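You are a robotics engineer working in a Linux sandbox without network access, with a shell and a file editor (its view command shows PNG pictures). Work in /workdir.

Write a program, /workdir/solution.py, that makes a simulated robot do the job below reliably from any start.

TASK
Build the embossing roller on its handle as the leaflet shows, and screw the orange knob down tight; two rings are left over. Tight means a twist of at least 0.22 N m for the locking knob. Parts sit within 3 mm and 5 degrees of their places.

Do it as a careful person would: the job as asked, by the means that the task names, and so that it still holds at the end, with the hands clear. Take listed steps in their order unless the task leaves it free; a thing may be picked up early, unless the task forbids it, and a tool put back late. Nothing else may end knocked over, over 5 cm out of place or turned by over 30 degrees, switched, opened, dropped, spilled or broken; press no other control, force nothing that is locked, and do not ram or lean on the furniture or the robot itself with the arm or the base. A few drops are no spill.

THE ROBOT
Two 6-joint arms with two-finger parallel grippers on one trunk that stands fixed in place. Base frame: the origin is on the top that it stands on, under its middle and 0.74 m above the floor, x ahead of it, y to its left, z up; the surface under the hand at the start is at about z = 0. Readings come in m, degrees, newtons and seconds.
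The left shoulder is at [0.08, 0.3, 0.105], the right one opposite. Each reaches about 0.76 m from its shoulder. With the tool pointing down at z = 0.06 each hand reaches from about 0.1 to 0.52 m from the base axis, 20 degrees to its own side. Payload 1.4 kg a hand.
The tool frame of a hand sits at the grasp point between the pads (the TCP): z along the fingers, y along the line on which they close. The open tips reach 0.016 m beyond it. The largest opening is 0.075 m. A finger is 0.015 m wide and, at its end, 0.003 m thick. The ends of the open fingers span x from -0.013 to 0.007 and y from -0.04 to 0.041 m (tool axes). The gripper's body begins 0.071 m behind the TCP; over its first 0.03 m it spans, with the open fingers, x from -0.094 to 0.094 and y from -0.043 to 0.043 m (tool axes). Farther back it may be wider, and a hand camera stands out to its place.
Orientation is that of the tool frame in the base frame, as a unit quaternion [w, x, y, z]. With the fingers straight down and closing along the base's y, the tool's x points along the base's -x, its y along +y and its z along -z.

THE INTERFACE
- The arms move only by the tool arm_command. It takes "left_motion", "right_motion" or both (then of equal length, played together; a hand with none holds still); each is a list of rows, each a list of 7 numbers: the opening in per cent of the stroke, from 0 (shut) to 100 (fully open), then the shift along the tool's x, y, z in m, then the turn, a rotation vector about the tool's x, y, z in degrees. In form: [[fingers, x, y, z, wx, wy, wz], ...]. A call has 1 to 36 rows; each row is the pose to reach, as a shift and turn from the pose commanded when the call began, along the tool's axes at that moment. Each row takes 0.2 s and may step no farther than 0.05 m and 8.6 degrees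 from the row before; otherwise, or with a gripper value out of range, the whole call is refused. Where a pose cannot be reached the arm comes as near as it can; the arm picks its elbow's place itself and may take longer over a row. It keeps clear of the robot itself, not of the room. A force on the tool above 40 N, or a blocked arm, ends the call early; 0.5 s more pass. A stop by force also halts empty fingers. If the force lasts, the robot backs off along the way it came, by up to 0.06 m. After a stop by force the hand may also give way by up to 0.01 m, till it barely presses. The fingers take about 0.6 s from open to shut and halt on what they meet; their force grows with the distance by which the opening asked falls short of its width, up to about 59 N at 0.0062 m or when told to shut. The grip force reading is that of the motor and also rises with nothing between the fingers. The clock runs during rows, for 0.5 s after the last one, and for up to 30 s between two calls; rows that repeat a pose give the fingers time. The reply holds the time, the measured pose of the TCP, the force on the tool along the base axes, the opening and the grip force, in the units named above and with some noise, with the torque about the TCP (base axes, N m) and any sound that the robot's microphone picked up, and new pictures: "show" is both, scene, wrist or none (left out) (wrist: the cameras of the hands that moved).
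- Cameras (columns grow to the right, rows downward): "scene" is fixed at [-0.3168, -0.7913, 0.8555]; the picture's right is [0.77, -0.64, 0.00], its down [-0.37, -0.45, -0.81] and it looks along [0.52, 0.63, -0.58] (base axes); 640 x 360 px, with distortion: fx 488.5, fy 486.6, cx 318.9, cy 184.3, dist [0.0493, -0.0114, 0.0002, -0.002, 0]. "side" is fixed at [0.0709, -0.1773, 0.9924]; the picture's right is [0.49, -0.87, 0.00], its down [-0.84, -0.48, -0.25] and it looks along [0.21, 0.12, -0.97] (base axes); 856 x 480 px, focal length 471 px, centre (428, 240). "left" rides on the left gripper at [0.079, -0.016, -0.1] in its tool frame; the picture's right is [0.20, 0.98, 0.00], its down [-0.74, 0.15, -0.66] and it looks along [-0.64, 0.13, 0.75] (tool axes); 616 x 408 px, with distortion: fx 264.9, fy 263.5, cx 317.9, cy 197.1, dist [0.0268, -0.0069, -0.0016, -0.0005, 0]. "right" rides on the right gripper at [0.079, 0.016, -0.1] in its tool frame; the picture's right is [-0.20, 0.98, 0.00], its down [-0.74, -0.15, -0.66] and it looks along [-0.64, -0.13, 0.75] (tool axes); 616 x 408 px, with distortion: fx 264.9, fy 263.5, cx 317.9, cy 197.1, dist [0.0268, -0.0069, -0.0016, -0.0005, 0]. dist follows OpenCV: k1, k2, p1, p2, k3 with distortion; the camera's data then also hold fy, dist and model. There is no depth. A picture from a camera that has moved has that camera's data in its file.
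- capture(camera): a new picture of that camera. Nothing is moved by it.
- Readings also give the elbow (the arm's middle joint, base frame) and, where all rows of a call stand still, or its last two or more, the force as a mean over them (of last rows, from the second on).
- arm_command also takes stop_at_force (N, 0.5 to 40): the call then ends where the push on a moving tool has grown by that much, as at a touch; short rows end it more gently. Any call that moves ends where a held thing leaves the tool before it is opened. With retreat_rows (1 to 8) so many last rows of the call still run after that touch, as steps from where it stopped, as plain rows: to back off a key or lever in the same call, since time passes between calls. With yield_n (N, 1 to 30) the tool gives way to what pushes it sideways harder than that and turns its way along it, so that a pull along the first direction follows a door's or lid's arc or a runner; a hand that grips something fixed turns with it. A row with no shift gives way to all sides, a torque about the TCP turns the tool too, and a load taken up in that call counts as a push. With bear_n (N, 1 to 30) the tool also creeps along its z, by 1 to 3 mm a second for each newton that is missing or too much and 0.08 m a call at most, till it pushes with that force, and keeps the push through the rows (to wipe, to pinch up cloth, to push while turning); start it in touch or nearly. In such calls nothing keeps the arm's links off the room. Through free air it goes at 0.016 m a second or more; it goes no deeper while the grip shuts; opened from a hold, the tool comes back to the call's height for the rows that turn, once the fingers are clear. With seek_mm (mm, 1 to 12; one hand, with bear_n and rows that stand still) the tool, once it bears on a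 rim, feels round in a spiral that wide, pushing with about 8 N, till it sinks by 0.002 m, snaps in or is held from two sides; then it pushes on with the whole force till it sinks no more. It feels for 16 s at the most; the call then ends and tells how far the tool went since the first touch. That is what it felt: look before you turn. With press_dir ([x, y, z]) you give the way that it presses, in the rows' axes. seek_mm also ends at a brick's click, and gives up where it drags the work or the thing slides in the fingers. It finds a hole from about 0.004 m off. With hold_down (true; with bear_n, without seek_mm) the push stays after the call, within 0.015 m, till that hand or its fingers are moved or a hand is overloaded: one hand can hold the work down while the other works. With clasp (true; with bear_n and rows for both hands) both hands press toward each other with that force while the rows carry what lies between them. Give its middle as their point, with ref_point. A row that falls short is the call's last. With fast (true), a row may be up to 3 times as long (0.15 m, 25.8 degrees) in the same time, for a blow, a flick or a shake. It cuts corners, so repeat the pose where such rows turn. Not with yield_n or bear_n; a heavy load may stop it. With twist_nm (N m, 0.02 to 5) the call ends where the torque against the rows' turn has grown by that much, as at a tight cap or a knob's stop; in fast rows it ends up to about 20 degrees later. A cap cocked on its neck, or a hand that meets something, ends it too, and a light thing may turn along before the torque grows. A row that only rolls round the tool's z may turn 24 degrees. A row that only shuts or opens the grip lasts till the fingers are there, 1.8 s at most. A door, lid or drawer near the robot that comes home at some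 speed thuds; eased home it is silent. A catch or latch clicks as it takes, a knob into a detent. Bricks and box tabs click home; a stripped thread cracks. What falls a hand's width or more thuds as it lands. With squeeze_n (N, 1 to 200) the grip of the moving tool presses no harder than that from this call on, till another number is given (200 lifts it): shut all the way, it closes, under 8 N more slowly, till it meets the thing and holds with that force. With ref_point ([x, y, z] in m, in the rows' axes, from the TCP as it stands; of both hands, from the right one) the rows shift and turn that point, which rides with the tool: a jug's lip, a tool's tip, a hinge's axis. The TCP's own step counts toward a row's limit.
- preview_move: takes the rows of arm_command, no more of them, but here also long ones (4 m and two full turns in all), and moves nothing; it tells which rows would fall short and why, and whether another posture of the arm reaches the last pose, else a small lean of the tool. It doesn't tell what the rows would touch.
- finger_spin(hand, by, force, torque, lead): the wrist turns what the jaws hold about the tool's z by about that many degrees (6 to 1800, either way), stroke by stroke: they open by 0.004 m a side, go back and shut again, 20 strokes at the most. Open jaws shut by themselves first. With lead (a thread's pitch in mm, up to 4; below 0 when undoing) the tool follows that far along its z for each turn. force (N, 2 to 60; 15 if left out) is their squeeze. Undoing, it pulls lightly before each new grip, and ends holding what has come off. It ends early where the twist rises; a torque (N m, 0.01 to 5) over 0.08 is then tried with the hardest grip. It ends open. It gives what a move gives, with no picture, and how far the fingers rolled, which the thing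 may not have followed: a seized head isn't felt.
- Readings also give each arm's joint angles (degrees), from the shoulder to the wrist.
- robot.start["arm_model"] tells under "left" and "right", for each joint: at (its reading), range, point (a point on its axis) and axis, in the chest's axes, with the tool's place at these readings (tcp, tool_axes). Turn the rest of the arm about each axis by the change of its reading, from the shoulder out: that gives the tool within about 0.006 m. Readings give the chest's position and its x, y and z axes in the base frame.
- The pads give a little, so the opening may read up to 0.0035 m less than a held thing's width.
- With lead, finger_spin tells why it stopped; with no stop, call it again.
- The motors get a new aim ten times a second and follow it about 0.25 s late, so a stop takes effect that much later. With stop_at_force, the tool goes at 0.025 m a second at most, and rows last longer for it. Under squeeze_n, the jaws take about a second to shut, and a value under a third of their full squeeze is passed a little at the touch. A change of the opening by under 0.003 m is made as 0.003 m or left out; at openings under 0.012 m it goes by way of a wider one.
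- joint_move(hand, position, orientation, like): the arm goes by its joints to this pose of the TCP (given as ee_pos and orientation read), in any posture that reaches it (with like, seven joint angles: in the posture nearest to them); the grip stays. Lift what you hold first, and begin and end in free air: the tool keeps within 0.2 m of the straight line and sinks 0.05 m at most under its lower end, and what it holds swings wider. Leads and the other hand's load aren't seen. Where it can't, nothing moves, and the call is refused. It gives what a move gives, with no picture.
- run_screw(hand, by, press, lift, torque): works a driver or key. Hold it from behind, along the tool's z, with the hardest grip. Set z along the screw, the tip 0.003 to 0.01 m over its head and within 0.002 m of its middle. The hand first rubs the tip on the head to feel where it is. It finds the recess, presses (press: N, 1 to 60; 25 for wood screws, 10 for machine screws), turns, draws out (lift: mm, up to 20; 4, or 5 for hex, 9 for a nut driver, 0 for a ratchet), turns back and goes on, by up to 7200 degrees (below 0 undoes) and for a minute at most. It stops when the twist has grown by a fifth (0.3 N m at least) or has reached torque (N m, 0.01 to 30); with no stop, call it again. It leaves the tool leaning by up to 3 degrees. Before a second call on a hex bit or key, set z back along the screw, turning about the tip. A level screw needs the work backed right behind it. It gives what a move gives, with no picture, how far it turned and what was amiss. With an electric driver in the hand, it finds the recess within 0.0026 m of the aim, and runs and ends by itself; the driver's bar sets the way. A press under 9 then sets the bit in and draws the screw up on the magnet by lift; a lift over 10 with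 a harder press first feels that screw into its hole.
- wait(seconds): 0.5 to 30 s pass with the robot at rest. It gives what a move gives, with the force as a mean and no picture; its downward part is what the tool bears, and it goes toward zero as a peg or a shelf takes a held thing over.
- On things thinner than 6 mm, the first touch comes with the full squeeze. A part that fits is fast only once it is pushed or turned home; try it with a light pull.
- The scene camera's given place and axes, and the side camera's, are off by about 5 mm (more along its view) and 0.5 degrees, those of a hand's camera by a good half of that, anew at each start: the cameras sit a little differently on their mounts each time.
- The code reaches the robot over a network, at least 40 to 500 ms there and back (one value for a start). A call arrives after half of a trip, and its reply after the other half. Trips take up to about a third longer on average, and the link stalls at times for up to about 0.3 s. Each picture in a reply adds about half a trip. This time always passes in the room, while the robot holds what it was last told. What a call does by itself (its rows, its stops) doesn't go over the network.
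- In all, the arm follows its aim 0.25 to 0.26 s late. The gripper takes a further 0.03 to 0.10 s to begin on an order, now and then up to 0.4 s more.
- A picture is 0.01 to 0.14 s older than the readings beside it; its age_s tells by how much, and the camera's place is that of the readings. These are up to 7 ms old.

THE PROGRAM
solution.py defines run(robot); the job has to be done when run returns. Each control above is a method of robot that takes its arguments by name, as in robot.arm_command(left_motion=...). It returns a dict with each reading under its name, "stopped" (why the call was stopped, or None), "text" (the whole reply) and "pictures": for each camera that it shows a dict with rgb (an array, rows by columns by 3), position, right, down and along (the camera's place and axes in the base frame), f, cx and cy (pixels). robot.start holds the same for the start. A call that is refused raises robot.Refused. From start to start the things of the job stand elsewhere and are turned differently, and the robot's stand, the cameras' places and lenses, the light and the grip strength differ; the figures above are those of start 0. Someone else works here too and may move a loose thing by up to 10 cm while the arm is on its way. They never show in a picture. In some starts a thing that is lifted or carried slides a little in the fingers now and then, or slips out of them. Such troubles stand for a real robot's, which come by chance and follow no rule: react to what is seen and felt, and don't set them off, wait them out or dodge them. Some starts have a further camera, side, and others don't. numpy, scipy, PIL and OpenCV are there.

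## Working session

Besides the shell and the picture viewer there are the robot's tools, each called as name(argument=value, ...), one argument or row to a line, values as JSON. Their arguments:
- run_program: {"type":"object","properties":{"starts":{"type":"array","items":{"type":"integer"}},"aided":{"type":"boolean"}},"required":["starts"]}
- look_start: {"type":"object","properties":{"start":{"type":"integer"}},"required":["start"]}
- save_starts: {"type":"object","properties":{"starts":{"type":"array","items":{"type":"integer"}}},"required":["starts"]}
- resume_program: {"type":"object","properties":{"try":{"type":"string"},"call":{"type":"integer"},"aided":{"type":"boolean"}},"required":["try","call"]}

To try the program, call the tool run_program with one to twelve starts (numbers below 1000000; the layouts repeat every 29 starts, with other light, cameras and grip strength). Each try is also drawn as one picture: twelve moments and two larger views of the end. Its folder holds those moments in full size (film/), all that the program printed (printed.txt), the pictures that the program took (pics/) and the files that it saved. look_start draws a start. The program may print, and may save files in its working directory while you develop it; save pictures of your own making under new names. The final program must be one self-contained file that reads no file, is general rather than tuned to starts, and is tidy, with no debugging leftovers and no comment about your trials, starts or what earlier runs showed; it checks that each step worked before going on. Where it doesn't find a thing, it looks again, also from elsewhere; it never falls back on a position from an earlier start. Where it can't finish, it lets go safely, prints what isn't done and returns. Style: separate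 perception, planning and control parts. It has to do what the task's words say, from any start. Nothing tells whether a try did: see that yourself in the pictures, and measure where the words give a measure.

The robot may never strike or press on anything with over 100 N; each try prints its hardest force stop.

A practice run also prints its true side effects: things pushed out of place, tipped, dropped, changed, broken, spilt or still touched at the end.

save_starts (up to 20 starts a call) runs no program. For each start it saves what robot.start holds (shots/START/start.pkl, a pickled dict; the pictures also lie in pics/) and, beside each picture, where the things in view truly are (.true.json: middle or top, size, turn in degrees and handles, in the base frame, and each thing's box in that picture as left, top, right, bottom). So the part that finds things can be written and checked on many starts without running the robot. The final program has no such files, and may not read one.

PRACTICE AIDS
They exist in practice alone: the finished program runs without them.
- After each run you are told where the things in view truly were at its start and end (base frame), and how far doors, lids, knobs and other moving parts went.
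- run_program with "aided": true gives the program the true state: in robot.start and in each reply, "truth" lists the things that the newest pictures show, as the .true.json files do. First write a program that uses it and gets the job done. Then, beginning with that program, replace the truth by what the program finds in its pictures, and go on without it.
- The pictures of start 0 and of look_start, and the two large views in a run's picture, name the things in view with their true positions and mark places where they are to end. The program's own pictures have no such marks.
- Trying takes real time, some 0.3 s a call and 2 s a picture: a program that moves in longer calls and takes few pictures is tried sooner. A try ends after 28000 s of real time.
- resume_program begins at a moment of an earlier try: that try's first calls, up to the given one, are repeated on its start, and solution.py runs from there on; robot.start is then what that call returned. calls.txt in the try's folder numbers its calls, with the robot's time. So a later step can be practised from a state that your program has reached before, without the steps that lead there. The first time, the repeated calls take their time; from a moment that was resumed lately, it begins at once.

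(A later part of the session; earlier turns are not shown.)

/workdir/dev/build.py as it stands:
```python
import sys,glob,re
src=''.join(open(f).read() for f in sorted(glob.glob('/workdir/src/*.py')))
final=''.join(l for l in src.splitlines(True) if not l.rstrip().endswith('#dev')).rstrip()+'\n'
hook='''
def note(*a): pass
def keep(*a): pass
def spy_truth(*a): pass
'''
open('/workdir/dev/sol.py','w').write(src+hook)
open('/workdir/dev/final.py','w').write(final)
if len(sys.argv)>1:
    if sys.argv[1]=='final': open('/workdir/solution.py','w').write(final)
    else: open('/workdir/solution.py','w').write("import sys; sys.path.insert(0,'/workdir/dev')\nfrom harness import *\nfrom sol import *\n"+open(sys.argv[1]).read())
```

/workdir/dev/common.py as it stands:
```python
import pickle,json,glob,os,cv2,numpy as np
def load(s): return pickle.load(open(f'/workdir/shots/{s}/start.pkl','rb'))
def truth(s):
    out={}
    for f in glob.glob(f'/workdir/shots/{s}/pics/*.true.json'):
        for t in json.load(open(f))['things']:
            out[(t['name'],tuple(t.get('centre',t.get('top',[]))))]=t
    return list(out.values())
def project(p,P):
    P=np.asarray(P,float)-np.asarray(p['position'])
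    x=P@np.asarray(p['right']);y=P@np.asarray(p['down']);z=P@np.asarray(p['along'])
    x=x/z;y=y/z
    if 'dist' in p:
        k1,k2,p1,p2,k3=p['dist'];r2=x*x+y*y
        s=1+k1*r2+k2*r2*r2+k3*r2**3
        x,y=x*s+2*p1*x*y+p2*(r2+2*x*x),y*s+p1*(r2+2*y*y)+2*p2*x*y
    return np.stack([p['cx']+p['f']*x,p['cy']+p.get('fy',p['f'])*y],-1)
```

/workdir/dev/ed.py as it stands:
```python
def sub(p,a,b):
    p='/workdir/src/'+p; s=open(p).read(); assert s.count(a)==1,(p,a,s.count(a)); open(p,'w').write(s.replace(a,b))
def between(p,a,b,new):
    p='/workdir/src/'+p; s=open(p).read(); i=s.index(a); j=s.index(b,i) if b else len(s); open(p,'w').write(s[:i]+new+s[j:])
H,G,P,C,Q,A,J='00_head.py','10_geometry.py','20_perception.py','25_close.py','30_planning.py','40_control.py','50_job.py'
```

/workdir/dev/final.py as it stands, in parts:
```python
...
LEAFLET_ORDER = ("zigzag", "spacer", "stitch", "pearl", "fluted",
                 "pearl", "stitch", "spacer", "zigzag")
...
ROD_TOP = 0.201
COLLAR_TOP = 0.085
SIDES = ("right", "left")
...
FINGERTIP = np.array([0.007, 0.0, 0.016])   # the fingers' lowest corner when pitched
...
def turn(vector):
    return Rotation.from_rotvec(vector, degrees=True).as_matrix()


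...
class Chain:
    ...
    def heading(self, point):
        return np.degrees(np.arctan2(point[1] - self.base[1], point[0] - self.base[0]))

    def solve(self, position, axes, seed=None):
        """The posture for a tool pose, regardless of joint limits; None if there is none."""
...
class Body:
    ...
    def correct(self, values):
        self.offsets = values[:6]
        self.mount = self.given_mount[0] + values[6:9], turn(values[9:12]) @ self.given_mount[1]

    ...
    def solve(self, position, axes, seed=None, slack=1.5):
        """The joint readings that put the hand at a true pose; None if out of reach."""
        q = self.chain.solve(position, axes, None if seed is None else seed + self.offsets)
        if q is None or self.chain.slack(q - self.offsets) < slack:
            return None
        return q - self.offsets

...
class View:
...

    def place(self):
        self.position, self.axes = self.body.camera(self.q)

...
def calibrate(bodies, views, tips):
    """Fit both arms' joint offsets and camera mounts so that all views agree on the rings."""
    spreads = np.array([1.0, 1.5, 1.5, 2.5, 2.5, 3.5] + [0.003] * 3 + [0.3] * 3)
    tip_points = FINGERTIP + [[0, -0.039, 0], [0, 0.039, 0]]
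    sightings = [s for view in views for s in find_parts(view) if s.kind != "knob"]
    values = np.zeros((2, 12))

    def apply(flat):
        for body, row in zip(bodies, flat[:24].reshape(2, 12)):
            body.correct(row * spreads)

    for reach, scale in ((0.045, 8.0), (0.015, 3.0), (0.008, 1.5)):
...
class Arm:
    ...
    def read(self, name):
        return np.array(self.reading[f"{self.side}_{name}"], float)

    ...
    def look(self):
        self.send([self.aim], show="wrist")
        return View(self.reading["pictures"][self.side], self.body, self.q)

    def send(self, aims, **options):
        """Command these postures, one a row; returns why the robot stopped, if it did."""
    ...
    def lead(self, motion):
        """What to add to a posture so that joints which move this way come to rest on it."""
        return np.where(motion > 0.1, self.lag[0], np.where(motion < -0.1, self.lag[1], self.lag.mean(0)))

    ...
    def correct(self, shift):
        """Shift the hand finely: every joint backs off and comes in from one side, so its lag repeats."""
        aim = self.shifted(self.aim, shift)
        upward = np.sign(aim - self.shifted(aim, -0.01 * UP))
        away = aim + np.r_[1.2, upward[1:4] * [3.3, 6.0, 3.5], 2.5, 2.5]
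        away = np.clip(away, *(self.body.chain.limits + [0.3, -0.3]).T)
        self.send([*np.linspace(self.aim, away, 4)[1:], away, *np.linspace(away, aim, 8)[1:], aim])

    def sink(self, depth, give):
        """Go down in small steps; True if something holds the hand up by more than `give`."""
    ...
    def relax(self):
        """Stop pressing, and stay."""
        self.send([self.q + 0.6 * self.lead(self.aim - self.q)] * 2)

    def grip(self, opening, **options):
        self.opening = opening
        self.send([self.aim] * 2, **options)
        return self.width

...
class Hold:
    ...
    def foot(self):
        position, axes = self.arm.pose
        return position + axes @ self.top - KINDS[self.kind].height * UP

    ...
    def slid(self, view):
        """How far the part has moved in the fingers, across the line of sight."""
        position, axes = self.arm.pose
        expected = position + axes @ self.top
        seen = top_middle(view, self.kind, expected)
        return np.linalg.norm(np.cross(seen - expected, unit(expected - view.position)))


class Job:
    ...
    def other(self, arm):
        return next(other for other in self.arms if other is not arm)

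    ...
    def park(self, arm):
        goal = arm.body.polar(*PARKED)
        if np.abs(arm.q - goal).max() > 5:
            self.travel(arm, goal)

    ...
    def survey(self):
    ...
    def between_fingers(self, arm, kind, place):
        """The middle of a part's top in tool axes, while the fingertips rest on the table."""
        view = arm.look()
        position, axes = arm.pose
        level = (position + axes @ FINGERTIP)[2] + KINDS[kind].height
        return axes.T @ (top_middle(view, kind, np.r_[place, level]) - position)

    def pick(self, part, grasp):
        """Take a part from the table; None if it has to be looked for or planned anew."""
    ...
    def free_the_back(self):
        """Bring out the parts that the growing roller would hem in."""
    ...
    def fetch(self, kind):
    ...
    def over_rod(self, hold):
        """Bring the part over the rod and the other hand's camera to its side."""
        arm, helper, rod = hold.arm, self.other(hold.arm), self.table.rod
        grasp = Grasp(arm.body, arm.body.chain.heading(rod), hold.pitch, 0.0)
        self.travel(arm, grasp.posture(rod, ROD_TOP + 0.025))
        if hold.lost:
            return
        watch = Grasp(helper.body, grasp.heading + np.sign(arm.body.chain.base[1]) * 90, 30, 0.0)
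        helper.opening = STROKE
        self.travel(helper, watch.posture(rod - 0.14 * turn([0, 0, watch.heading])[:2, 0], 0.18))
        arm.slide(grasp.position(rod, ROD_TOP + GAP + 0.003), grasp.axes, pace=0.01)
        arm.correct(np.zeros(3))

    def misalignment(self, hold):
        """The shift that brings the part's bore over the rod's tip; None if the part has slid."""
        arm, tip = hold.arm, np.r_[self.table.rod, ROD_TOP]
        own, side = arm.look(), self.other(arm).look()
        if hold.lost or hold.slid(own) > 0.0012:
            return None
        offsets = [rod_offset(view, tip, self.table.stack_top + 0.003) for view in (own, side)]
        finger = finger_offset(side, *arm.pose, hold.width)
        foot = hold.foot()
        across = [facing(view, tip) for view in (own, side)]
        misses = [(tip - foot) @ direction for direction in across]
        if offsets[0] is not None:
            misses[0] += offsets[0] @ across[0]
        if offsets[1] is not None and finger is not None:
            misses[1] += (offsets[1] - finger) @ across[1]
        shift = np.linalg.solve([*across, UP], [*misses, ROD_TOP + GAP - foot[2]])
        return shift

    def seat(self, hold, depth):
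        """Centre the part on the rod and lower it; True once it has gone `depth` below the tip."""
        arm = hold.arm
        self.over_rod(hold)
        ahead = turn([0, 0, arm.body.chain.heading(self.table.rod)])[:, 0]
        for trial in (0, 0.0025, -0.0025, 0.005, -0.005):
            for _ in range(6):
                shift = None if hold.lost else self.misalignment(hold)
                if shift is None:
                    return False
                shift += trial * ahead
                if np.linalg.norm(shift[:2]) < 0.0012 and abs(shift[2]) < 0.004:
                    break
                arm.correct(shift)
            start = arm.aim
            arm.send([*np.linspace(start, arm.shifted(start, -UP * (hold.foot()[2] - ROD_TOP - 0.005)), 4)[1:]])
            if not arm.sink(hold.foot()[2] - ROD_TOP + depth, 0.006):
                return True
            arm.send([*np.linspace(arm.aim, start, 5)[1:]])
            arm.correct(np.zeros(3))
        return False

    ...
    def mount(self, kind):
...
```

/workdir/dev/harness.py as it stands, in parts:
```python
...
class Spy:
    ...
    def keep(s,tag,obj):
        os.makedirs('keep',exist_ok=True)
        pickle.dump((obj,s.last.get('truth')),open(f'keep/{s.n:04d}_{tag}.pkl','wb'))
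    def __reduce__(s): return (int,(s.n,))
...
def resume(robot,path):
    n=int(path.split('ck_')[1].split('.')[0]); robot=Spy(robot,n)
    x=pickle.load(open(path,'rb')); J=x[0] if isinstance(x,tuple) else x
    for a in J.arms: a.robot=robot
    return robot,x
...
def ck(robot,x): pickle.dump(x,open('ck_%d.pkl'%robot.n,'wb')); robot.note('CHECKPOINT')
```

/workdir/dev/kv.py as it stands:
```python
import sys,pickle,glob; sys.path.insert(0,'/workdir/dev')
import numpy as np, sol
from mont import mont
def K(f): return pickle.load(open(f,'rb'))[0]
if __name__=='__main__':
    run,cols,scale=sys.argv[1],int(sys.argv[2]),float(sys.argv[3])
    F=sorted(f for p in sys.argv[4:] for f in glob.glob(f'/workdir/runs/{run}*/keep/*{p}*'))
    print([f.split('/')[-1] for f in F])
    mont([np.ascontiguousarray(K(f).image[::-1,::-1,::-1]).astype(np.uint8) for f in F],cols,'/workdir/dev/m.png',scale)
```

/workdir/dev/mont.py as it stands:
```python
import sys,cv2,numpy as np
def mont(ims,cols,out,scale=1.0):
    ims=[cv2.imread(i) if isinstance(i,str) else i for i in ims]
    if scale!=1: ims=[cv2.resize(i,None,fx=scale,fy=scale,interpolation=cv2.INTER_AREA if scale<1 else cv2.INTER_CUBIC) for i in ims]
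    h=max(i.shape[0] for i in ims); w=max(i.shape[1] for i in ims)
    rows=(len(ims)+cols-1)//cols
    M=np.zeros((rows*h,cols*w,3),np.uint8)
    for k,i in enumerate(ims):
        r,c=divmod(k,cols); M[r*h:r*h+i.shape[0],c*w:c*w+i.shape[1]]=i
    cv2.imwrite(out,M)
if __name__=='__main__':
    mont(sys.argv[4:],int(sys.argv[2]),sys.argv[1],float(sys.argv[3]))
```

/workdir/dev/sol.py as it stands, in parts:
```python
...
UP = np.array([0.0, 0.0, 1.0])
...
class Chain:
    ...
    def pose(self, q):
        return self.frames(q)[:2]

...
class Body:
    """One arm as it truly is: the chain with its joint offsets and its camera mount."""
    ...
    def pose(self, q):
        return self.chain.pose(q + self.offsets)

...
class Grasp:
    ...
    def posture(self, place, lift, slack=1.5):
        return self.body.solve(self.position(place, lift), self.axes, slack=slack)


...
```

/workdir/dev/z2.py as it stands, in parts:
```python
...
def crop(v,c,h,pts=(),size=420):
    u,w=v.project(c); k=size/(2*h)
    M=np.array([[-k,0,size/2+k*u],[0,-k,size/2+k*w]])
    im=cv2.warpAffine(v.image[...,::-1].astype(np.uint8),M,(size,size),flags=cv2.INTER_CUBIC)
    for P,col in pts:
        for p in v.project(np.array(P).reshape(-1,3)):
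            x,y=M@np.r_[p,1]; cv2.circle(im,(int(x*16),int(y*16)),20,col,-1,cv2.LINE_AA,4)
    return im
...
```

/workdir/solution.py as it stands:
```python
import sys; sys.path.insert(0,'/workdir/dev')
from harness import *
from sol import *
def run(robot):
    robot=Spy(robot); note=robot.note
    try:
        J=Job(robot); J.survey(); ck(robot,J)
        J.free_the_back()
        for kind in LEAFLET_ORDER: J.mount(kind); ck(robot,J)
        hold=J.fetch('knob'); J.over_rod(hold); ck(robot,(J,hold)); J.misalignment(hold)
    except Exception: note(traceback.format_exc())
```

```bash
cd /workdir && grep -v -E "\] (move|slide|sink|rod_off|finger_off|calib|parts|seen|CHECK)" $(ls -d runs/* | tail -1)/dev.txt | cut -c1-200
```

```text
[34 t70] rod [ 0.3913 -0.0077] 6.522
[34 t70] pick zigzag [ 0.3666 -0.1399] right 0 30 0.0004
[44 t96] touch z 0.5279 miss [-2.2941 -0.0504]
[46 t99] width 0.0452 top [ 2.9959 -0.2263  6.7623] ahead [-1.166  -0.2358 10.0003]
[53 t118] slid 0.2521 width 0.0452
[53 t118] shift [ 1.7581 -2.1568  1.2725] true ([([0.386, -0.006, 0.215], 1, 46.0)], [([0.385, -0.01, 0.103], 0, -90.0)])
[56 t123] slid 0.2192 width 0.0452
[56 t123] shift [-0.592   1.5174 -0.0565] true ([([0.388, -0.009, 0.216], 1, 46.0)], [([0.385, -0.01, 0.103], 0, -90.0)])
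[59 t128] slid 0.3736 width 0.0452
[59 t128] shift [-0.5833 -0.3706 -2.7691] true ([([0.388, -0.007, 0.219], 1, 46.0)], [([0.385, -0.01, 0.103], 0, -90.0)])
[63 t134] BLOCKED [ 0.3931 -0.0081  0.2031]
[67 t140] slid 0.364 width 0.0452
[67 t140] shift [-0.6103  0.0082  0.3272] true ([([0.388, -0.008, 0.216], 1, 45.0)], [([0.385, -0.01, 0.103], 0, -90.0)])
[70 t146] slid 0.393 width 0.0452
[70 t146] shift [-1.9061 -2.7642  0.3095] true ([([0.389, -0.005, 0.216], 1, 45.0)], [([0.385, -0.01, 0.103], 0, -90.0)])
[75 t152] BLOCKED [ 0.3944 -0.0064  0.2032]
[79 t158] slid 0.3697 width 0.0452
[79 t158] shift [-1.6314 -2.7987  1.8989] true ([([0.389, -0.005, 0.214], 1, 45.0)], [([0.385, -0.01, 0.103], 0, -90.0)])
[82 t164] slid 0.3798 width 0.0452
[82 t164] shift [ 1.9948  2.1147 -2.1439] true ([([0.386, -0.01, 0.218], 1, 45.0)], [([0.385, -0.01, 0.103], 0, -90.0)])
[94 t183] MOUNTED zigzag ([([0.385, -0.01, 0.092], 0, 43.0)], [([0.385, -0.01, 0.103], 0, -90.0)])
[94 t183] pick spacer [0.2639 0.0943] left 0 30 0.09083
[104 t201] touch z 2.104 miss [-2.677   0.0889]
[110 t210] touch z 2.036 miss [ 0.1039 -0.4625]
[112 t212] width 0.0316 top [ 1.2655 -0.0861  8.9195] ahead [ 1.4233 -0.0672  8.9997]
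[119 t231] slid 0.08169 width 0.0316
[119 t231] shift [-1.9787  4.5128  4.3857] true ([([0.389, -0.016, 0.212], 1, 99.0)], [([0.385, -0.01, 0.103], 0, -90.0)])
[122 t236] slid 0.07233 width 0.0316
[122 t236] shift [ 0.3208 -0.1847 -0.8596] true ([([0.387, -0.011, 0.217], 1, 99.0)], [([0.385, -0.01, 0.103], 0, -90.0)])
[134 t255] MOUNTED spacer ([([0.385, -0.01, 0.102], 0, 100.0)], [([0.385, -0.01, 0.103], 0, -90.0)])
[134 t255] pick stitch [0.3551 0.0999] left -10 30 0.02886
[145 t275] touch z 0.2439 miss [-2.0048  1.427 ]
[147 t278] width 0.0445 top [ 2.9277 -0.2379  7.9584] ahead [-0.5013 -0.2197  9.0004]
[154 t296] slid 0.2097 width 0.0445
[154 t296] shift [-1.525   1.6856  3.5312] true ([([0.389, -0.013, 0.213], 2, -162.0)], [([0.385, -0.01, 0.103], 0, -90.0)])
[157 t301] slid 0.1969 width 0.0445
[157 t301] shift [ 2.2138 -0.838   0.0668] true ([([0.385, -0.011, 0.217], 1, -162.0)], [([0.385, -0.01, 0.103], 0, -90.0)])
[160 t307] slid 0.1899 width 0.0445
[160 t307] shift [-0.1069  2.4413 -1.3382] true ([([0.388, -0.014, 0.218], 1, -162.0)], [([0.385, -0.01, 0.103], 0, -90.0)])
[163 t312] slid 0.1965 width 0.0445
[163 t312] shift [-1.0777 -0.1474  0.8801] true ([([0.388, -0.011, 0.216], 1, -162.0)], [([0.385, -0.01, 0.103], 0, -90.0)])
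[168 t318] BLOCKED [ 0.3949 -0.0061  0.202 ]
[172 t325] slid 0.1955 width 0.0445
[172 t325] shift [-1.4794  0.4139  1.5964] true ([([0.388, -0.012, 0.215], 1, -162.0)], [([0.385, -0.01, 0.103], 0, -90.0)])
[175 t330] slid 0.1575 width 0.0445
[175 t330] shift [-1.8211  1.15   -1.4413] true ([([0.389, -0.012, 0.218], 1, -162.0)], [([0.385, -0.01, 0.103], 0, -90.0)])
[180 t336] BLOCKED [ 0.3947 -0.0078  0.2018]
[184 t343] slid 0.1823 width 0.0445
[184 t343] shift [-1.5832  0.2517  0.0396] true ([([0.389, -0.012, 0.217], 1, -162.0)], [([0.385, -0.01, 0.103], 0, -90.0)])
[187 t348] slid 0.1905 width 0.0445
[187 t348] shift [ 1.9011 -1.4216 -0.238 ] true ([([0.386, -0.01, 0.217], 1, -162.0)], [([0.385, -0.01, 0.103], 0, -90.0)])
[199 t368] MOUNTED stitch ([([0.385, -0.01, 0.111], 0, -163.0)], [([0.385, -0.01, 0.103], 0, -90.0)])
[199 t368] pick pearl [0.4357 0.2799] left 0 30 0.01739
[211 t391] touch z -2.069 miss [0.5694 0.3839]
[213 t394] width 0.0452 top [-0.7051 -0.4283  6.6108] ahead [ 1.8752 -0.447  11.9997]
[220 t413] slid 0.5746 width 0.0452
[220 t413] shift [-1.96    3.9867  3.8471] true ([([0.389, -0.014, 0.215], 2, -68.0)], [([0.385, -0.01, 0.103], 0, -90.0)])
[223 t418] slid 0.466 width 0.0452
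[223 t418] shift [ 0.4023  1.1842 -0.7305] true ([([0.386, -0.012, 0.219], 3, -68.0)], [([0.385, -0.01, 0.103], 0, -90.0)])
[226 t424] slid 0.4247 width 0.0452
[226 t424] shift [0.008  0.5117 0.3116] true ([([0.387, -0.011, 0.218], 2, -68.0)], [([0.385, -0.01, 0.103], 0, -90.0)])
[238 t443] MOUNTED pearl ([([0.385, -0.01, 0.121], 0, -68.0)], [([0.385, -0.01, 0.103], 0, -90.0)])
[238 t443] pick fluted [0.4785 0.1219] left 0 30 0.275
[251 t466] touch z -1.407 miss [-0.9838  1.2369]
[253 t469] width 0.0449 top [-2.9872 -0.0926 -1.331 ] ahead [-0.2921 -0.0348 20.0007]
[260 t489] slid 7.416 width 0.0445
[260 t489] NOT SEATED slid
[261 t490] set down Part(kind='fluted', place=array([0.3653, 0.1401]))
[269 t509] pick fluted [0.3653 0.1401] left 0 30 0.000697
[279 t523] touch z -0.3931 miss [-1.741  -0.4726]
[281 t526] width 0.0449 top [-2.4424 -0.0881 -1.6464] ahead [-0.74   -0.1436 19.9999]
[288 t544] slid 0.07681 width 0.0449
[288 t544] shift [-1.2401  2.5964  4.3912] true ([([0.388, -0.014, 0.217], 2, 107.0)], [([0.385, -0.01, 0.103], 0, -90.0)])
[291 t550] slid 0.09229 width 0.0449
[291 t550] shift [ 0.2768 -0.1269  0.4225] true ([([0.387, -0.011, 0.222], 2, 107.0)], [([0.385, -0.01, 0.103], 0, -90.0)])
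[303 t569] MOUNTED fluted ([([0.385, -0.01, 0.137], 0, 107.0)], [([0.385, -0.01, 0.103], 0, -90.0)])
[303 t569] pick pearl [ 0.1359 -0.1206] left 0 30 0.15
[313 t589] touch z 6.554 miss [-9.3404 -0.0534]
[319 t597] touch z 6.54 miss [-3.1476 -0.6673]
[325 t606] touch z 6.457 miss [ 0.7601 -0.1729]
[327 t609] width 0.0456 top [-0.3954 -0.5845  6.4208] ahead [ 1.5896 -0.5271 11.9996]
[334 t628] slid 0.5953 width 0.0456
[334 t628] shift [-2.1145  4.407   5.6949] true ([([0.39, -0.016, 0.212], 1, 160.0)], [([0.385, -0.01, 0.103], 0, -90.0)])
[337 t634] slid 0.5751 width 0.0456
[337 t634] shift [ 0.8728  0.486  -1.4039] true ([([0.387, -0.012, 0.219], 1, 159.0)], [([0.385, -0.01, 0.103], 0, -90.0)])
[342 t640] BLOCKED [ 0.3917 -0.0065  0.202 ]
[346 t647] slid 0.7537 width 0.0456
[346 t647] shift [-0.0657  0.036  -1.1107] true ([([0.388, -0.012, 0.219], 1, 160.0)], [([0.385, -0.01, 0.103], 0, -90.0)])
[349 t652] slid 0.7076 width 0.0456
[349 t652] shift [-1.196   2.4301  0.6042] true ([([0.389, -0.014, 0.217], 1, 159.0)], [([0.385, -0.01, 0.103], 0, -90.0)])
[354 t658] BLOCKED [ 0.3941 -0.0079  0.2019]
[358 t665] slid 0.6811 width 0.0456
[358 t665] shift [-2.1633  1.1529 -0.1153] true ([([0.39, -0.013, 0.218], 1, 160.0)], [([0.385, -0.01, 0.103], 0, -90.0)])
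[361 t670] slid 0.5654 width 0.0456
[361 t670] shift [ 1.9838 -1.7181  0.4071] true ([([0.386, -0.01, 0.218], 1, 160.0)], [([0.385, -0.01, 0.103], 0, -90.0)])
[373 t689] MOUNTED pearl ([([0.385, -0.009, 0.153], 0, 159.0)], [([0.385, -0.01, 0.103], 0, -90.0)])
[373 t689] pick stitch [ 0.2467 -0.2436] right -40 30 1.044
[383 t710] touch z 2.081 miss [-3.4652  0.7588]
[389 t718] touch z 2.435 miss [-0.157   1.9809]
[391 t721] width 0.0456 top [ 2.0313 -0.2951  8.4747] ahead [ 0.6201 -0.1628  8.9997]
[398 t739] slid 0.7643 width 0.0452
[398 t739] shift [-0.5198 -2.6312  3.2533] true ([([0.387, -0.006, 0.212], 2, 65.0)], [([0.385, -0.01, 0.103], 0, -90.0)])
[401 t745] slid 0.7641 width 0.0452
[401 t745] shift [-0.5148  0.3538 -0.4341] true ([([0.387, -0.01, 0.216], 2, 65.0)], [([0.385, -0.01, 0.103], 0, -90.0)])
[413 t762] MOUNTED stitch ([([0.385, -0.01, 0.163], 0, 65.0)], [([0.385, -0.01, 0.103], 0, -90.0)])
[413 t762] pick spacer [ 0.4435 -0.1028] right 0 30 0.1654
[424 t783] touch z 0.4798 miss [-1.7543  0.0842]
[426 t786] width 0.0309 top [ 2.9575 -0.3997  7.9395] ahead [-0.5265 -0.4122  9.0014]
[433 t805] slid 0.4754 width 0.0309
[433 t805] shift [-2.7601  0.5926  3.0844] true ([([0.391, -0.008, 0.212], 1, 159.0)], [([0.385, -0.01, 0.103], 0, -90.0)])
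[436 t810] slid 0.3839 width 0.0309
[436 t810] shift [-0.74    0.6874 -0.8947] true ([([0.388, -0.009, 0.216], 1, 159.0)], [([0.385, -0.01, 0.103], 0, -90.0)])
[440 t816] BLOCKED [ 0.3929 -0.0097  0.2029]
[444 t822] slid 0.5407 width 0.0309
[444 t822] shift [ 0.3694 -0.1424  0.2486] true ([([0.387, -0.008, 0.215], 1, 159.0)], [([0.385, -0.01, 0.103], 0, -90.0)])
[447 t828] slid 0.486 width 0.0309
[447 t828] shift [-2.6114 -1.7429  1.0152] true ([([0.39, -0.006, 0.214], 1, 159.0)], [([0.385, -0.01, 0.103], 0, -90.0)])
[452 t834] BLOCKED [ 0.3947 -0.007   0.2027]
[456 t840] slid 0.5109 width 0.0309
[456 t840] shift [-2.0282 -1.9305 -0.0043] true ([([0.39, -0.006, 0.216], 1, 159.0)], [([0.385, -0.01, 0.103], 0, -90.0)])
[459 t846] slid 0.5002 width 0.0309
[459 t846] shift [1.7212 2.0173 0.2343] true ([([0.386, -0.01, 0.215], 1, 159.0)], [([0.385, -0.01, 0.103], 0, -90.0)])
[471 t864] MOUNTED spacer ([([0.385, -0.01, 0.172], 0, 159.0)], [([0.385, -0.01, 0.103], 0, -90.0)])
[471 t864] pick zigzag [0.2903 0.237 ] left 0 30 0.309
[481 t883] touch z 0.8901 miss [-0.4797 -0.2665]
[483 t886] width 0.0456 top [ 1.321  -0.5304  7.7252] ahead [ 0.8761 -0.4884 10.    ]
[490 t904] slid 0.2834 width 0.0456
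[490 t904] shift [0.0115 4.4393 3.5377] true ([([0.387, -0.015, 0.214], 2, -35.0)], [([0.385, -0.01, 0.103], 0, -90.0)])
[493 t910] slid 0.2879 width 0.0456
[493 t910] shift [ 1.0055 -0.3395  0.8658] true ([([0.385, -0.01, 0.216], 2, -35.0)], [([0.385, -0.01, 0.103], 0, -90.0)])
[505 t926] MOUNTED zigzag ([([0.385, -0.009, 0.182], 0, -35.0)], [([0.385, -0.01, 0.103], 0, -90.0)])
[505 t926] pick knob [0.3022 0.0061] left 30 30 2.043
[516 t948] touch z 1.667 miss [-5.9415 -0.6623]
[522 t956] touch z 2.198 miss [-0.7773 -2.4787]
[524 t959] width 0.0347 top [-4.5395  0.8079 -5.0494] ahead [-0.444   0.7988 24.0011]
[531 t978] slid 0.4122 width 0.0347
[531 t978] shift [2.7183 3.0131 3.7424] true ([([0.387, -0.018, 0.22], 2, -72.0)], [([0.385, -0.01, 0.103], 0, -90.0)])
```

```bash
cd /workdir/dev && ls ../runs/012_start0/*.pkl | xargs -n1 basename | tr '\n' ' '; python3 - <<'EOF'
from kv import *
from sol import *
from common import load
from z2 import crop
st=load(0); b=Body(st,'right')
for r in (0.365,0.436,0.45):
    rod=b.chain.base+r*np.array([np.cos(.7),np.sin(.7)]); row=[]
    for pitch in (30,36,42,50,60):
        ok=[sw for sw in range(0,100,5) if Grasp(b,np.degrees(.7)+sw,pitch,0).posture(rod,0.205,slack=4) is not None]
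        row.append((pitch,max(ok,default=None)))
    print(r,row)
out=[]
F=sorted(glob.glob('/workdir/runs/012*/keep/*knob*'))+sorted(glob.glob('/workdir/runs/012*/keep/*own_fluted*'))[:2]+sorted(glob.glob('/workdir/runs/012*/keep/*low_fluted*'))[1:2]
for f in F[1:2]+F[4:]:
    x=K(f)
    if isinstance(x,tuple):
        own,side,top,w,tip,_=x; p,R=own.body.pose(own.q); out+=[crop(own,p+R@top-UP*.012,75,[([p+R@top],(255,0,0))],380),crop(side,tip+UP*.01,50,[],380)]
    else:
        p,R=x.body.pose(x.q); out.append(crop(x,p+R@[0,0,.01] if 'low' in f else np.array([.3,.005,.012]),75,[],380))
print([f.split('/')[-1] for f in F[1:2]+F[4:]])
mont(out,5,'m.png')
EOF
```

```text
ck_134.pkl ck_199.pkl ck_238.pkl ck_303.pkl ck_34.pkl ck_373.pkl ck_413.pkl ck_471.pkl ck_505.pkl ck_529.pkl ck_94.pkl 0.365 [(30, 50), (36, 60), (42, 60), (50, 65), (60, 65)]
0.436 [(30, 40), (36, 50), (42, 55), (50, 60), (60, 65)]
0.45 [(30, 35), (36, 45), (42, 55), (50, 60), (60, 65)]
['0510_hover_knob.pkl', '0524_low_knob.pkl', '0531_own_knob.pkl', '0260_own_fluted.pkl', '0288_own_fluted.pkl', '0253_low_fluted.pkl']
```

View /workdir/dev/m.png

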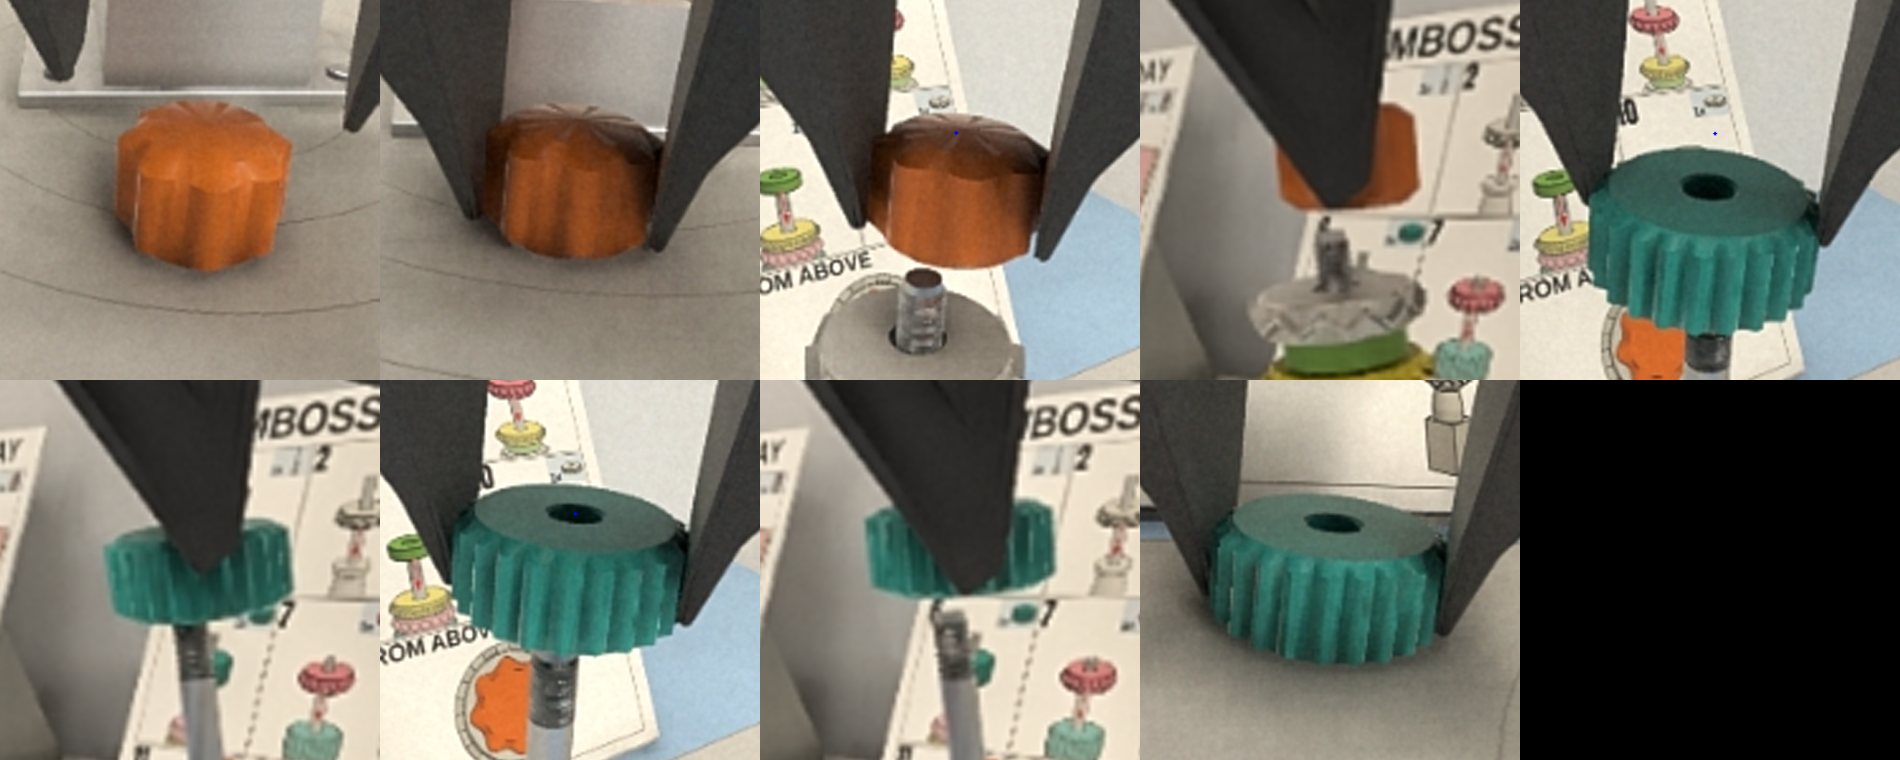

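```bash
cd /workdir/dev && cat > e5.py <<'EOF'
def run(robot):
    robot,(J,hold)=resume(robot,'/workdir/runs/012_start0/ck_529.pkl'); note=robot.note; keep=robot.keep; T=J.table
    try:
        a=hold.arm; o=J.other(a); h=a.body.chain.heading(T.rod); ahead=turn([0,0,h])[:,0]
        for _ in range(6):
            s=J.misalignment(hold)-0.0025*ahead
            if np.linalg.norm(s[:2])<0.001 and abs(s[2])<0.004: break
            a.correct(s)
        note('blocked',a.sink(0.03,0.005),hold.foot()); keep('own',a.look()); keep('obs',o.look()); note(sol.spy_truth('knob'))
        J.park(o); ck(robot,(J,hold))
        def swing(by,**k):
            p,R=a.body.pose(a.aim); c=p+R@hold.top; n=int(abs(by)/5); q0=a.q; Q=[a.aim]
            for t in np.linspace(0,1,n+1)[1:]:
                W=turn([0,0,by*t]); Q.append(a.body.solve(c+W@(p-c),W@R,Q[-1],0))
            Q=np.array(Q); d=np.gradient(Q,axis=0)*n; L=a.lead(d)*[1,0,0,0,1,1]-a.lead(a.aim-a.q)*[1,0,0,0,1,1]
            st=a.send(list((Q+L)[1:])+[Q[-1]+L[-1]],**k)
            note('swing',by,st,hold.foot(),'M',a.read('moment'),'F',a.read('ft_force'),(a.aim-a.q).round(1))
            keep('own',a.look()); note(sol.spy_truth('knob'))
        swing(30); swing(-30); swing(-30)
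        a.relax(); a.grip(0.055); keep('own',a.look()); note(sol.spy_truth('knob'))
    except Exception: note(traceback.format_exc())
EOF
python3 build.py e5.py
```

```text
(no output)
```

resume_program(
  try="012_start0",
  call=529,
  aided=true,
)

```text
start 0: the program ran to its end; ended at 1011 s after 23 calls; force stops 0; side effects: none; picture: runs/013_start0/film.png
truly, at the start (base frame, m): zigzag ring middle [0.362, -0.143, 0.005], turned 32.0 degrees; spacer ring middle [0.261, 0.094, 0.005], turned 97.0 degrees; stitch ring middle [0.242, -0.246, 0.005], turned -2.0 degrees; pearl ring middle [0.436, 0.278, 0.006], turned -29.0 degrees; fluted ring middle [0.478, 0.118, 0.01], turned 127.0 degrees; pearl ring middle [0.129, -0.121, 0.006], turned 123.0 degrees; stitch ring middle [0.352, 0.097, 0.005], turned -166.0 degrees; spacer ring middle [0.44, -0.106, 0.005], turned 146.0 degrees; zigzag ring middle [0.29, 0.235, 0.005], turned -5.0 degrees; locking knob middle [0.297, 0.004, 0.012], turned -50.0 degrees; rope ring middle [0.445, -0.224, 0.006], turned 63.0 degrees; l-letter tile middle [0.404, 0.396, 0.011], turned -97.0 degrees; rope ring middle [0.449, 0.197, 0.006], turned 100.0 degrees; y-letter tile middle [0.338, 0.396, 0.011], turned 179.0 degrees; y-letter tile middle [0.464, 0.393, 0.011], turned 98.0 degrees; i-letter tile middle [0.4, 0.448, 0.011], turned 178.0 degrees
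truly, at the end (base frame, m): zigzag ring middle [0.385, -0.01, 0.092], turned 43.0 degrees; spacer ring middle [0.386, -0.01, 0.101], turned 100.0 degrees; stitch ring middle [0.385, -0.01, 0.163], turned 65.0 degrees; pearl ring middle [0.385, -0.01, 0.121], turned -68.0 degrees; fluted ring middle [0.386, -0.01, 0.137], turned 107.0 degrees; pearl ring middle [0.385, -0.01, 0.153], turned 160.0 degrees; stitch ring middle [0.386, -0.01, 0.11], turned -163.0 degrees; spacer ring middle [0.385, -0.01, 0.172], turned 159.0 degrees; zigzag ring middle [0.386, -0.01, 0.181], turned -34.0 degrees; locking knob middle [0.374, -0.026, 0.204], turned -61.0 degrees; roller handle middle [0.385, -0.01, 0.103], turned -90.0 degrees; rope ring middle [0.445, -0.224, 0.006], turned 63.0 degrees; leaflet middle [0.629, 0.023, 0.133], turned -89.0 degrees; rope ring middle [0.449, 0.197, 0.006], turned 100.0 degrees
```

```bash
cd /workdir && grep -v -E "\] (move|slide|slid|calib|parts|seen)" $(ls -d runs/* | tail -1)/dev.txt | cut -c1-200
```

```text
[531 t978] rod_offset 0.5740721 0.002296
[531 t978] rod_offset 0.9267986 0.001463
[531 t978] finger_offset 0.79539305 0.0006462 -0.001523
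[531 t978] shift [2.6396 2.9183 3.6406] true ([([0.387, -0.018, 0.22], 2, -72.0)], [([0.385, -0.01, 0.103], 0, -90.0)])
[534 t984] rod_offset 0.5242607 0.002418
[534 t984] rod_offset 0.9246329 0.001751
[534 t984] finger_offset 0.803267 0.0005671 -0.0008884
[534 t984] shift [ 2.3652 -1.1418  0.4405] true ([([0.387, -0.013, 0.224], 2, -72.0)], [([0.385, -0.01, 0.103], 0, -90.0)])
[535 t985] sink 3 -0.4754 [ 2.4 -3.7  2.9]
[536 t986] sink 6 -0.05204 [ 2.3 -1.9  3.1]
[537 t987] sink 9 -1.097 [ 2.4 -3.4  3.2]
[538 t988] sink 12 1.26 [ 3.5 -2.6  3.3]
[539 t990] sink 15 4.119 [ 2.4 -2.3  3.2]
[540 t991] sink 18 7.163 [ 2.3 -3.6  4.5]
[540 t991] blocked True [ 0.3911 -0.0038  0.2017]
[542 t993] ([([0.389, -0.013, 0.213], 1, -73.0)], [([0.386, -0.01, 0.103], 0, -90.0)])
[543 t997] CHECKPOINT
[544 t999] swing 30 None [ 0.3899 -0.0014  0.2048] M [-0.02  0.05 -0.06] F [-2.8  3.3 -3.2] [ 0.4  1.  -1.4  1.1  1.3  1.1]
[545 t1000] ([([0.391, -0.006, 0.216], 1, -43.0)], [([0.385, -0.01, 0.103], 0, -90.0)])
[546 t1002] swing -30 None [ 0.3931 -0.0035  0.2015] M [0.03 0.04 0.04] F [ 2.5 -3.4  2.9] [-0.4 -0.8  0.6  0.  -1.2 -0.9]
[547 t1003] ([([0.391, -0.013, 0.213], 1, -73.0)], [([0.385, -0.01, 0.103], 0, -90.0)])
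[548 t1005] swing -30 None [ 0.3899 -0.0019  0.2059] M [ 0.02 -0.04  0.  ] F [-4.4  1.9 -2.4] [-0.5  0.8 -0.9  0.8 -1.  -1.1]
[549 t1006] ([([0.383, -0.012, 0.217], 1, -103.0)], [([0.385, -0.01, 0.103], 0, -90.0)])
[552 t1010] ([([0.373, -0.027, 0.204], 89, -61.0)], [([0.385, -0.01, 0.103], 0, -90.0)])
```

```bash
cd /workdir/dev && python3 - <<'EOF'
from ed import *
sub(P,'tip_points = FINGERTIP + [[0, -0.039, 0], [0, 0.039, 0]]','tip_points = FINGERTIP + [[0, -0.039, -0.001], [0, 0.039, -0.001]]')
sub(J,'''        if hold.lost:
            return
        watch''','''        view = arm.look()
        keep("high_" + hold.kind, (view, hold.top))  #dev
        note("slid high", hold.slid(view) * 1e3, arm.width)  #dev
        if hold.lost or hold.slid(view) > 0.0015:
            return False
        watch''')
sub(J,'''        arm.correct(np.zeros(3))

    def misalignment''','''        arm.correct(np.zeros(3))
        return True

    def misalignment''')
sub(J,'''        self.over_rod(hold)
''','''        if not self.over_rod(hold):
            return False
''')
sub(J,'hold.slid(own) > 0.0012','hold.slid(own) > 0.0015')
sub(J,'(0, 0.0025, -0.0025, 0.005, -0.005)','(0, -0.0025, 0.0025, -0.005, 0.005)')
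sub(H,'COLLAR_TOP = 0.085','COLLAR_TOP = 0.087')
s=open('/workdir/dev/harness.py').read().replace("pickle.dump((obj,s.last.get('truth'))","s.truth.update({}); pickle.dump((obj,s.last.get('truth'))")
EOF
cat >> sol_extra.txt <<'EOF'
EOF
rm sol_extra.txt; python3 - <<'EOF'
from ed import *
sub(P,'''    def place(self):''','''    def __getstate__(self): return dict(self.__dict__, image=self.image.astype(np.uint8))  #dev
    def __setstate__(self, s): self.__dict__ = dict(s, image=s["image"].astype(np.float32))  #dev
    def place(self):''')
EOF
cat > e4.py <<'EOF'
def run(robot):
    robot=Spy(robot); note=robot.note
    try:
        J=Job(robot); J.survey(); ck(robot,J)
        J.free_the_back()
        for kind in LEAFLET_ORDER: J.mount(kind); ck(robot,J)
        hold=J.fetch('knob'); J.over_rod(hold); ck(robot,(J,hold)); J.misalignment(hold)
    except Exception: note(traceback.format_exc())
EOF
python3 build.py e4.py
```

```text
(no output)
```

run_program(
  starts=[1,2,8,12],
  aided=true,
)

```text
start 1: the program ran to its end; ended at 788 s after 419 calls; force stops 0; side effects: roller knob is still touched; picture: runs/014_start1/film.png
truly, at the start (base frame, m): zigzag ring middle [0.272, -0.101, 0.005], turned 4.0 degrees; spacer ring middle [0.36, 0.178, 0.005], turned 115.0 degrees; stitch ring middle [0.321, -0.197, 0.005], turned -91.0 degrees; pearl ring middle [0.416, 0.284, 0.006], turned 146.0 degrees; fluted ring middle [0.448, 0.067, 0.01], turned -131.0 degrees; pearl ring middle [0.204, 0.001, 0.006], turned -33.0 degrees; stitch ring middle [0.297, 0.037, 0.005], turned -51.0 degrees; spacer ring middle [0.478, -0.048, 0.005], turned -11.0 degrees; zigzag ring middle [0.2, 0.145, 0.005], turned -8.0 degrees; locking knob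 middle [0.356, -0.351, 0.012], turned -74.0 degrees; l-letter tile middle [0.404, 0.396, 0.011], turned -97.0 degrees; rope ring middle [0.445, -0.224, 0.006], turned 63.0 degrees; rope ring middle [0.449, 0.197, 0.006], turned 100.0 degrees; y-letter tile middle [0.338, 0.396, 0.011], turned 179.0 degrees; y-letter tile middle [0.464, 0.393, 0.011], turned 98.0 degrees; i-letter tile middle [0.4, 0.448, 0.011], turned 178.0 degrees
truly, at the end (base frame, m): zigzag ring middle [0.385, -0.01, 0.092], turned 1.0 degrees; spacer ring middle [0.385, -0.01, 0.101], turned 96.0 degrees; stitch ring middle [0.385, -0.01, 0.163], turned -72.0 degrees; pearl ring middle [0.385, -0.01, 0.121], turned 104.0 degrees; fluted ring middle [0.385, -0.01, 0.137], turned 175.0 degrees; pearl ring middle [0.385, -0.01, 0.153], turned -55.0 degrees; stitch ring middle [0.385, -0.01, 0.11], turned -54.0 degrees; spacer ring middle [0.385, -0.01, 0.172], turned -2.0 degrees; zigzag ring middle [0.385, -0.01, 0.182], turned -39.0 degrees; locking knob middle [0.385, -0.01, 0.223], turned -35.0 degrees; roller handle middle [0.385, -0.01, 0.103], turned -90.0 degrees; rope ring middle [0.449, 0.197, 0.006], turned 100.0 degrees; leaflet middle [0.62, -0.066, 0.133], turned -88.0 degrees; rope ring middle [0.445, -0.224, 0.006], turned 63.0 degrees; h-letter tile middle [0.272, 0.392, 0.011], turned -89.0 degrees; y-letter tile middle [0.338, 0.396, 0.011], turned 179.0 degrees

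start 2: the program ran to its end; ended at 907 s after 517 calls; force stops 0; side effects: none; picture: runs/014_start2/film.png
truly, at the start (base frame, m): zigzag ring middle [0.333, -0.067, 0.005], turned -88.0 degrees; spacer ring middle [0.194, 0.133, 0.005], turned 119.0 degrees; stitch ring middle [0.249, -0.216, 0.005], turned -62.0 degrees; pearl ring middle [0.324, 0.318, 0.006], turned -154.0 degrees; fluted ring middle [0.416, 0.15, 0.01], turned -151.0 degrees; pearl ring middle [0.272, 0.029, 0.006], turned -83.0 degrees; stitch ring middle [0.313, 0.176, 0.005], turned -48.0 degrees; spacer ring middle [0.414, -0.055, 0.005], turned 84.0 degrees; zigzag ring middle [0.151, 0.234, 0.005], turned -59.0 degrees; locking knob middle [0.193, 0.051, 0.012], turned -68.0 degrees; rope ring middle [0.399, 0.247, 0.006], turned 100.0 degrees; rope ring middle [0.395, -0.174, 0.006], turned 63.0 degrees; y-letter tile middle [0.414, 0.443, 0.011], turned 98.0 degrees; l-letter tile middle [0.354, 0.446, 0.011], turned -97.0 degrees; y-letter tile middle [0.288, 0.446, 0.011], turned 179.0 degrees; p-letter tile middle [0.419, 0.498, 0.011], turned 0.0 degrees
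truly, at the end (base frame, m): zigzag ring middle [0.335, 0.04, 0.092], turned -78.0 degrees; spacer ring middle [0.335, 0.041, 0.172], turned 90.0 degrees; stitch ring middle [0.336, 0.04, 0.163], turned -37.0 degrees; pearl ring middle [0.335, 0.04, 0.121], turned 159.0 degrees; fluted ring middle [0.335, 0.04, 0.137], turned -171.0 degrees; pearl ring middle [0.335, 0.04, 0.153], turned -47.0 degrees; stitch ring middle [0.335, 0.04, 0.11], turned -65.0 degrees; spacer ring middle [0.335, 0.04, 0.101], turned 101.0 degrees; zigzag ring middle [0.151, 0.234, 0.005], turned -59.0 degrees; locking knob middle [0.193, 0.051, 0.012], turned -68.0 degrees; rope ring middle [0.399, 0.247, 0.006], turned 100.0 degrees; h-letter tile middle [0.222, 0.442, 0.011], turned -89.0 degrees; y-letter tile middle [0.288, 0.446, 0.011], turned 179.0 degrees; y-letter tile middle [0.414, 0.443, 0.011], turned 98.0 degrees; roller handle middle [0.335, 0.04, 0.103], turned -90.0 degrees; b-letter tile middle [0.288, 0.5, 0.011], turned -97.0 degrees

start 8: the program ran to its end; ended at 972 s after 537 calls; force stops 0; side effects: roller knob is still touched; picture: runs/014_start8/film.png
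truly, at the start (base frame, m): zigzag ring middle [0.362, -0.16, 0.005], turned 83.0 degrees; spacer ring middle [0.268, 0.127, 0.005], turned -70.0 degrees; stitch ring middle [0.249, -0.186, 0.005], turned 75.0 degrees; pearl ring middle [0.359, 0.215, 0.006], turned -160.0 degrees; fluted ring middle [0.472, -0.005, 0.01], turned -76.0 degrees; pearl ring middle [0.199, -0.094, 0.006], turned -152.0 degrees; stitch ring middle [0.249, 0.029, 0.005], turned 114.0 degrees; spacer ring middle [0.483, -0.134, 0.005], turned -111.0 degrees; zigzag ring middle [0.189, 0.117, 0.005], turned 173.0 degrees; locking knob middle [0.289, -0.307, 0.012], turned -57.0 degrees; rope ring middle [0.445, -0.224, 0.006], turned 63.0 degrees; l-letter tile middle [0.404, 0.396, 0.011], turned -97.0 degrees; rope ring middle [0.449, 0.197, 0.006], turned 100.0 degrees; y-letter tile middle [0.338, 0.396, 0.011], turned 179.0 degrees; y-letter tile middle [0.464, 0.393, 0.011], turned 98.0 degrees; i-letter tile middle [0.4, 0.448, 0.011], turned 178.0 degrees
truly, at the end (base frame, m): zigzag ring middle [0.386, -0.01, 0.182], turned 104.0 degrees; spacer ring middle [0.385, -0.01, 0.101], turned -73.0 degrees; stitch ring middle [0.385, -0.01, 0.163], turned 122.0 degrees; pearl ring middle [0.385, -0.01, 0.121], turned 172.0 degrees; fluted ring middle [0.385, -0.011, 0.137], turned -78.0 degrees; pearl ring middle [0.385, -0.01, 0.153], turned -121.0 degrees; stitch ring middle [0.385, -0.01, 0.11], turned 126.0 degrees; spacer ring middle [0.385, -0.01, 0.172], turned -90.0 degrees; zigzag ring middle [0.385, -0.01, 0.092], turned 137.0 degrees; locking knob middle [0.392, -0.003, 0.215], turned 19.0 degrees; roller handle middle [0.385, -0.01, 0.103], turned -90.0 degrees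; rope ring middle [0.449, 0.197, 0.006], turned 100.0 degrees; leaflet middle [0.639, 0.052, 0.133], turned -88.0 degrees; rope ring middle [0.445, -0.224, 0.006], turned 63.0 degrees; h-letter tile middle [0.272, 0.392, 0.011], turned -89.0 degrees; y-letter tile middle [0.338, 0.396, 0.011], turned 179.0 degrees

start 12: the program ran to its end; ended at 821 s after 508 calls; force stops 0; side effects: none; picture: runs/014_start12/film.png
truly, at the start (base frame, m): zigzag ring middle [0.29, -0.183, 0.005], turned 74.0 degrees; spacer ring middle [0.38, 0.029, 0.005], turned 84.0 degrees; stitch ring middle [0.36, -0.322, 0.005], turned -13.0 degrees; pearl ring middle [0.371, 0.143, 0.006], turned 92.0 degrees; fluted ring middle [0.483, -0.026, 0.01], turned 36.0 degrees; pearl ring middle [0.259, -0.292, 0.006], turned -178.0 degrees; stitch ring middle [0.327, -0.049, 0.005], turned -10.0 degrees; spacer ring middle [0.469, -0.224, 0.005], turned -70.0 degrees; zigzag ring middle [0.33, 0.228, 0.005], turned -46.0 degrees; locking knob middle [0.278, -0.115, 0.012], turned 84.0 degrees; l-letter tile middle [0.404, 0.296, 0.011], turned -97.0 degrees; i-letter tile middle [0.4, 0.348, 0.011], turned 178.0 degrees; y-letter tile middle [0.338, 0.296, 0.011], turned 179.0 degrees; y-letter tile middle [0.464, 0.293, 0.011], turned 98.0 degrees; rope ring middle [0.445, -0.324, 0.006], turned 63.0 degrees; b-letter tile middle [0.338, 0.35, 0.011], turned -97.0 degrees
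truly, at the end (base frame, m): zigzag ring middle [0.385, -0.11, 0.092], turned 45.0 degrees; spacer ring middle [0.385, -0.11, 0.172], turned 68.0 degrees; stitch ring middle [0.385, -0.11, 0.11], turned 23.0 degrees; pearl ring middle [0.385, -0.11, 0.153], turned 66.0 degrees; fluted ring middle [0.385, -0.11, 0.137], turned 61.0 degrees; pearl ring middle [0.385, -0.11, 0.121], turned -118.0 degrees; stitch ring middle [0.385, -0.11, 0.163], turned 59.0 degrees; spacer ring middle [0.385, -0.11, 0.101], turned -55.0 degrees; zigzag ring middle [0.33, 0.228, 0.005], turned -46.0 degrees; locking knob middle [0.232, -0.017, 0.012], turned 54.0 degrees; h-letter tile middle [0.272, 0.292, 0.011], turned -89.0 degrees; y-letter tile middle [0.338, 0.296, 0.011], turned 179.0 degrees; rope ring middle [0.449, 0.097, 0.006], turned 100.0 degrees; l-letter tile middle [0.404, 0.296, 0.011], turned -97.0 degrees; b-letter tile middle [0.338, 0.35, 0.011], turned -97.0 degrees; y-letter tile middle [0.464, 0.293, 0.011], turned 98.0 degrees
```

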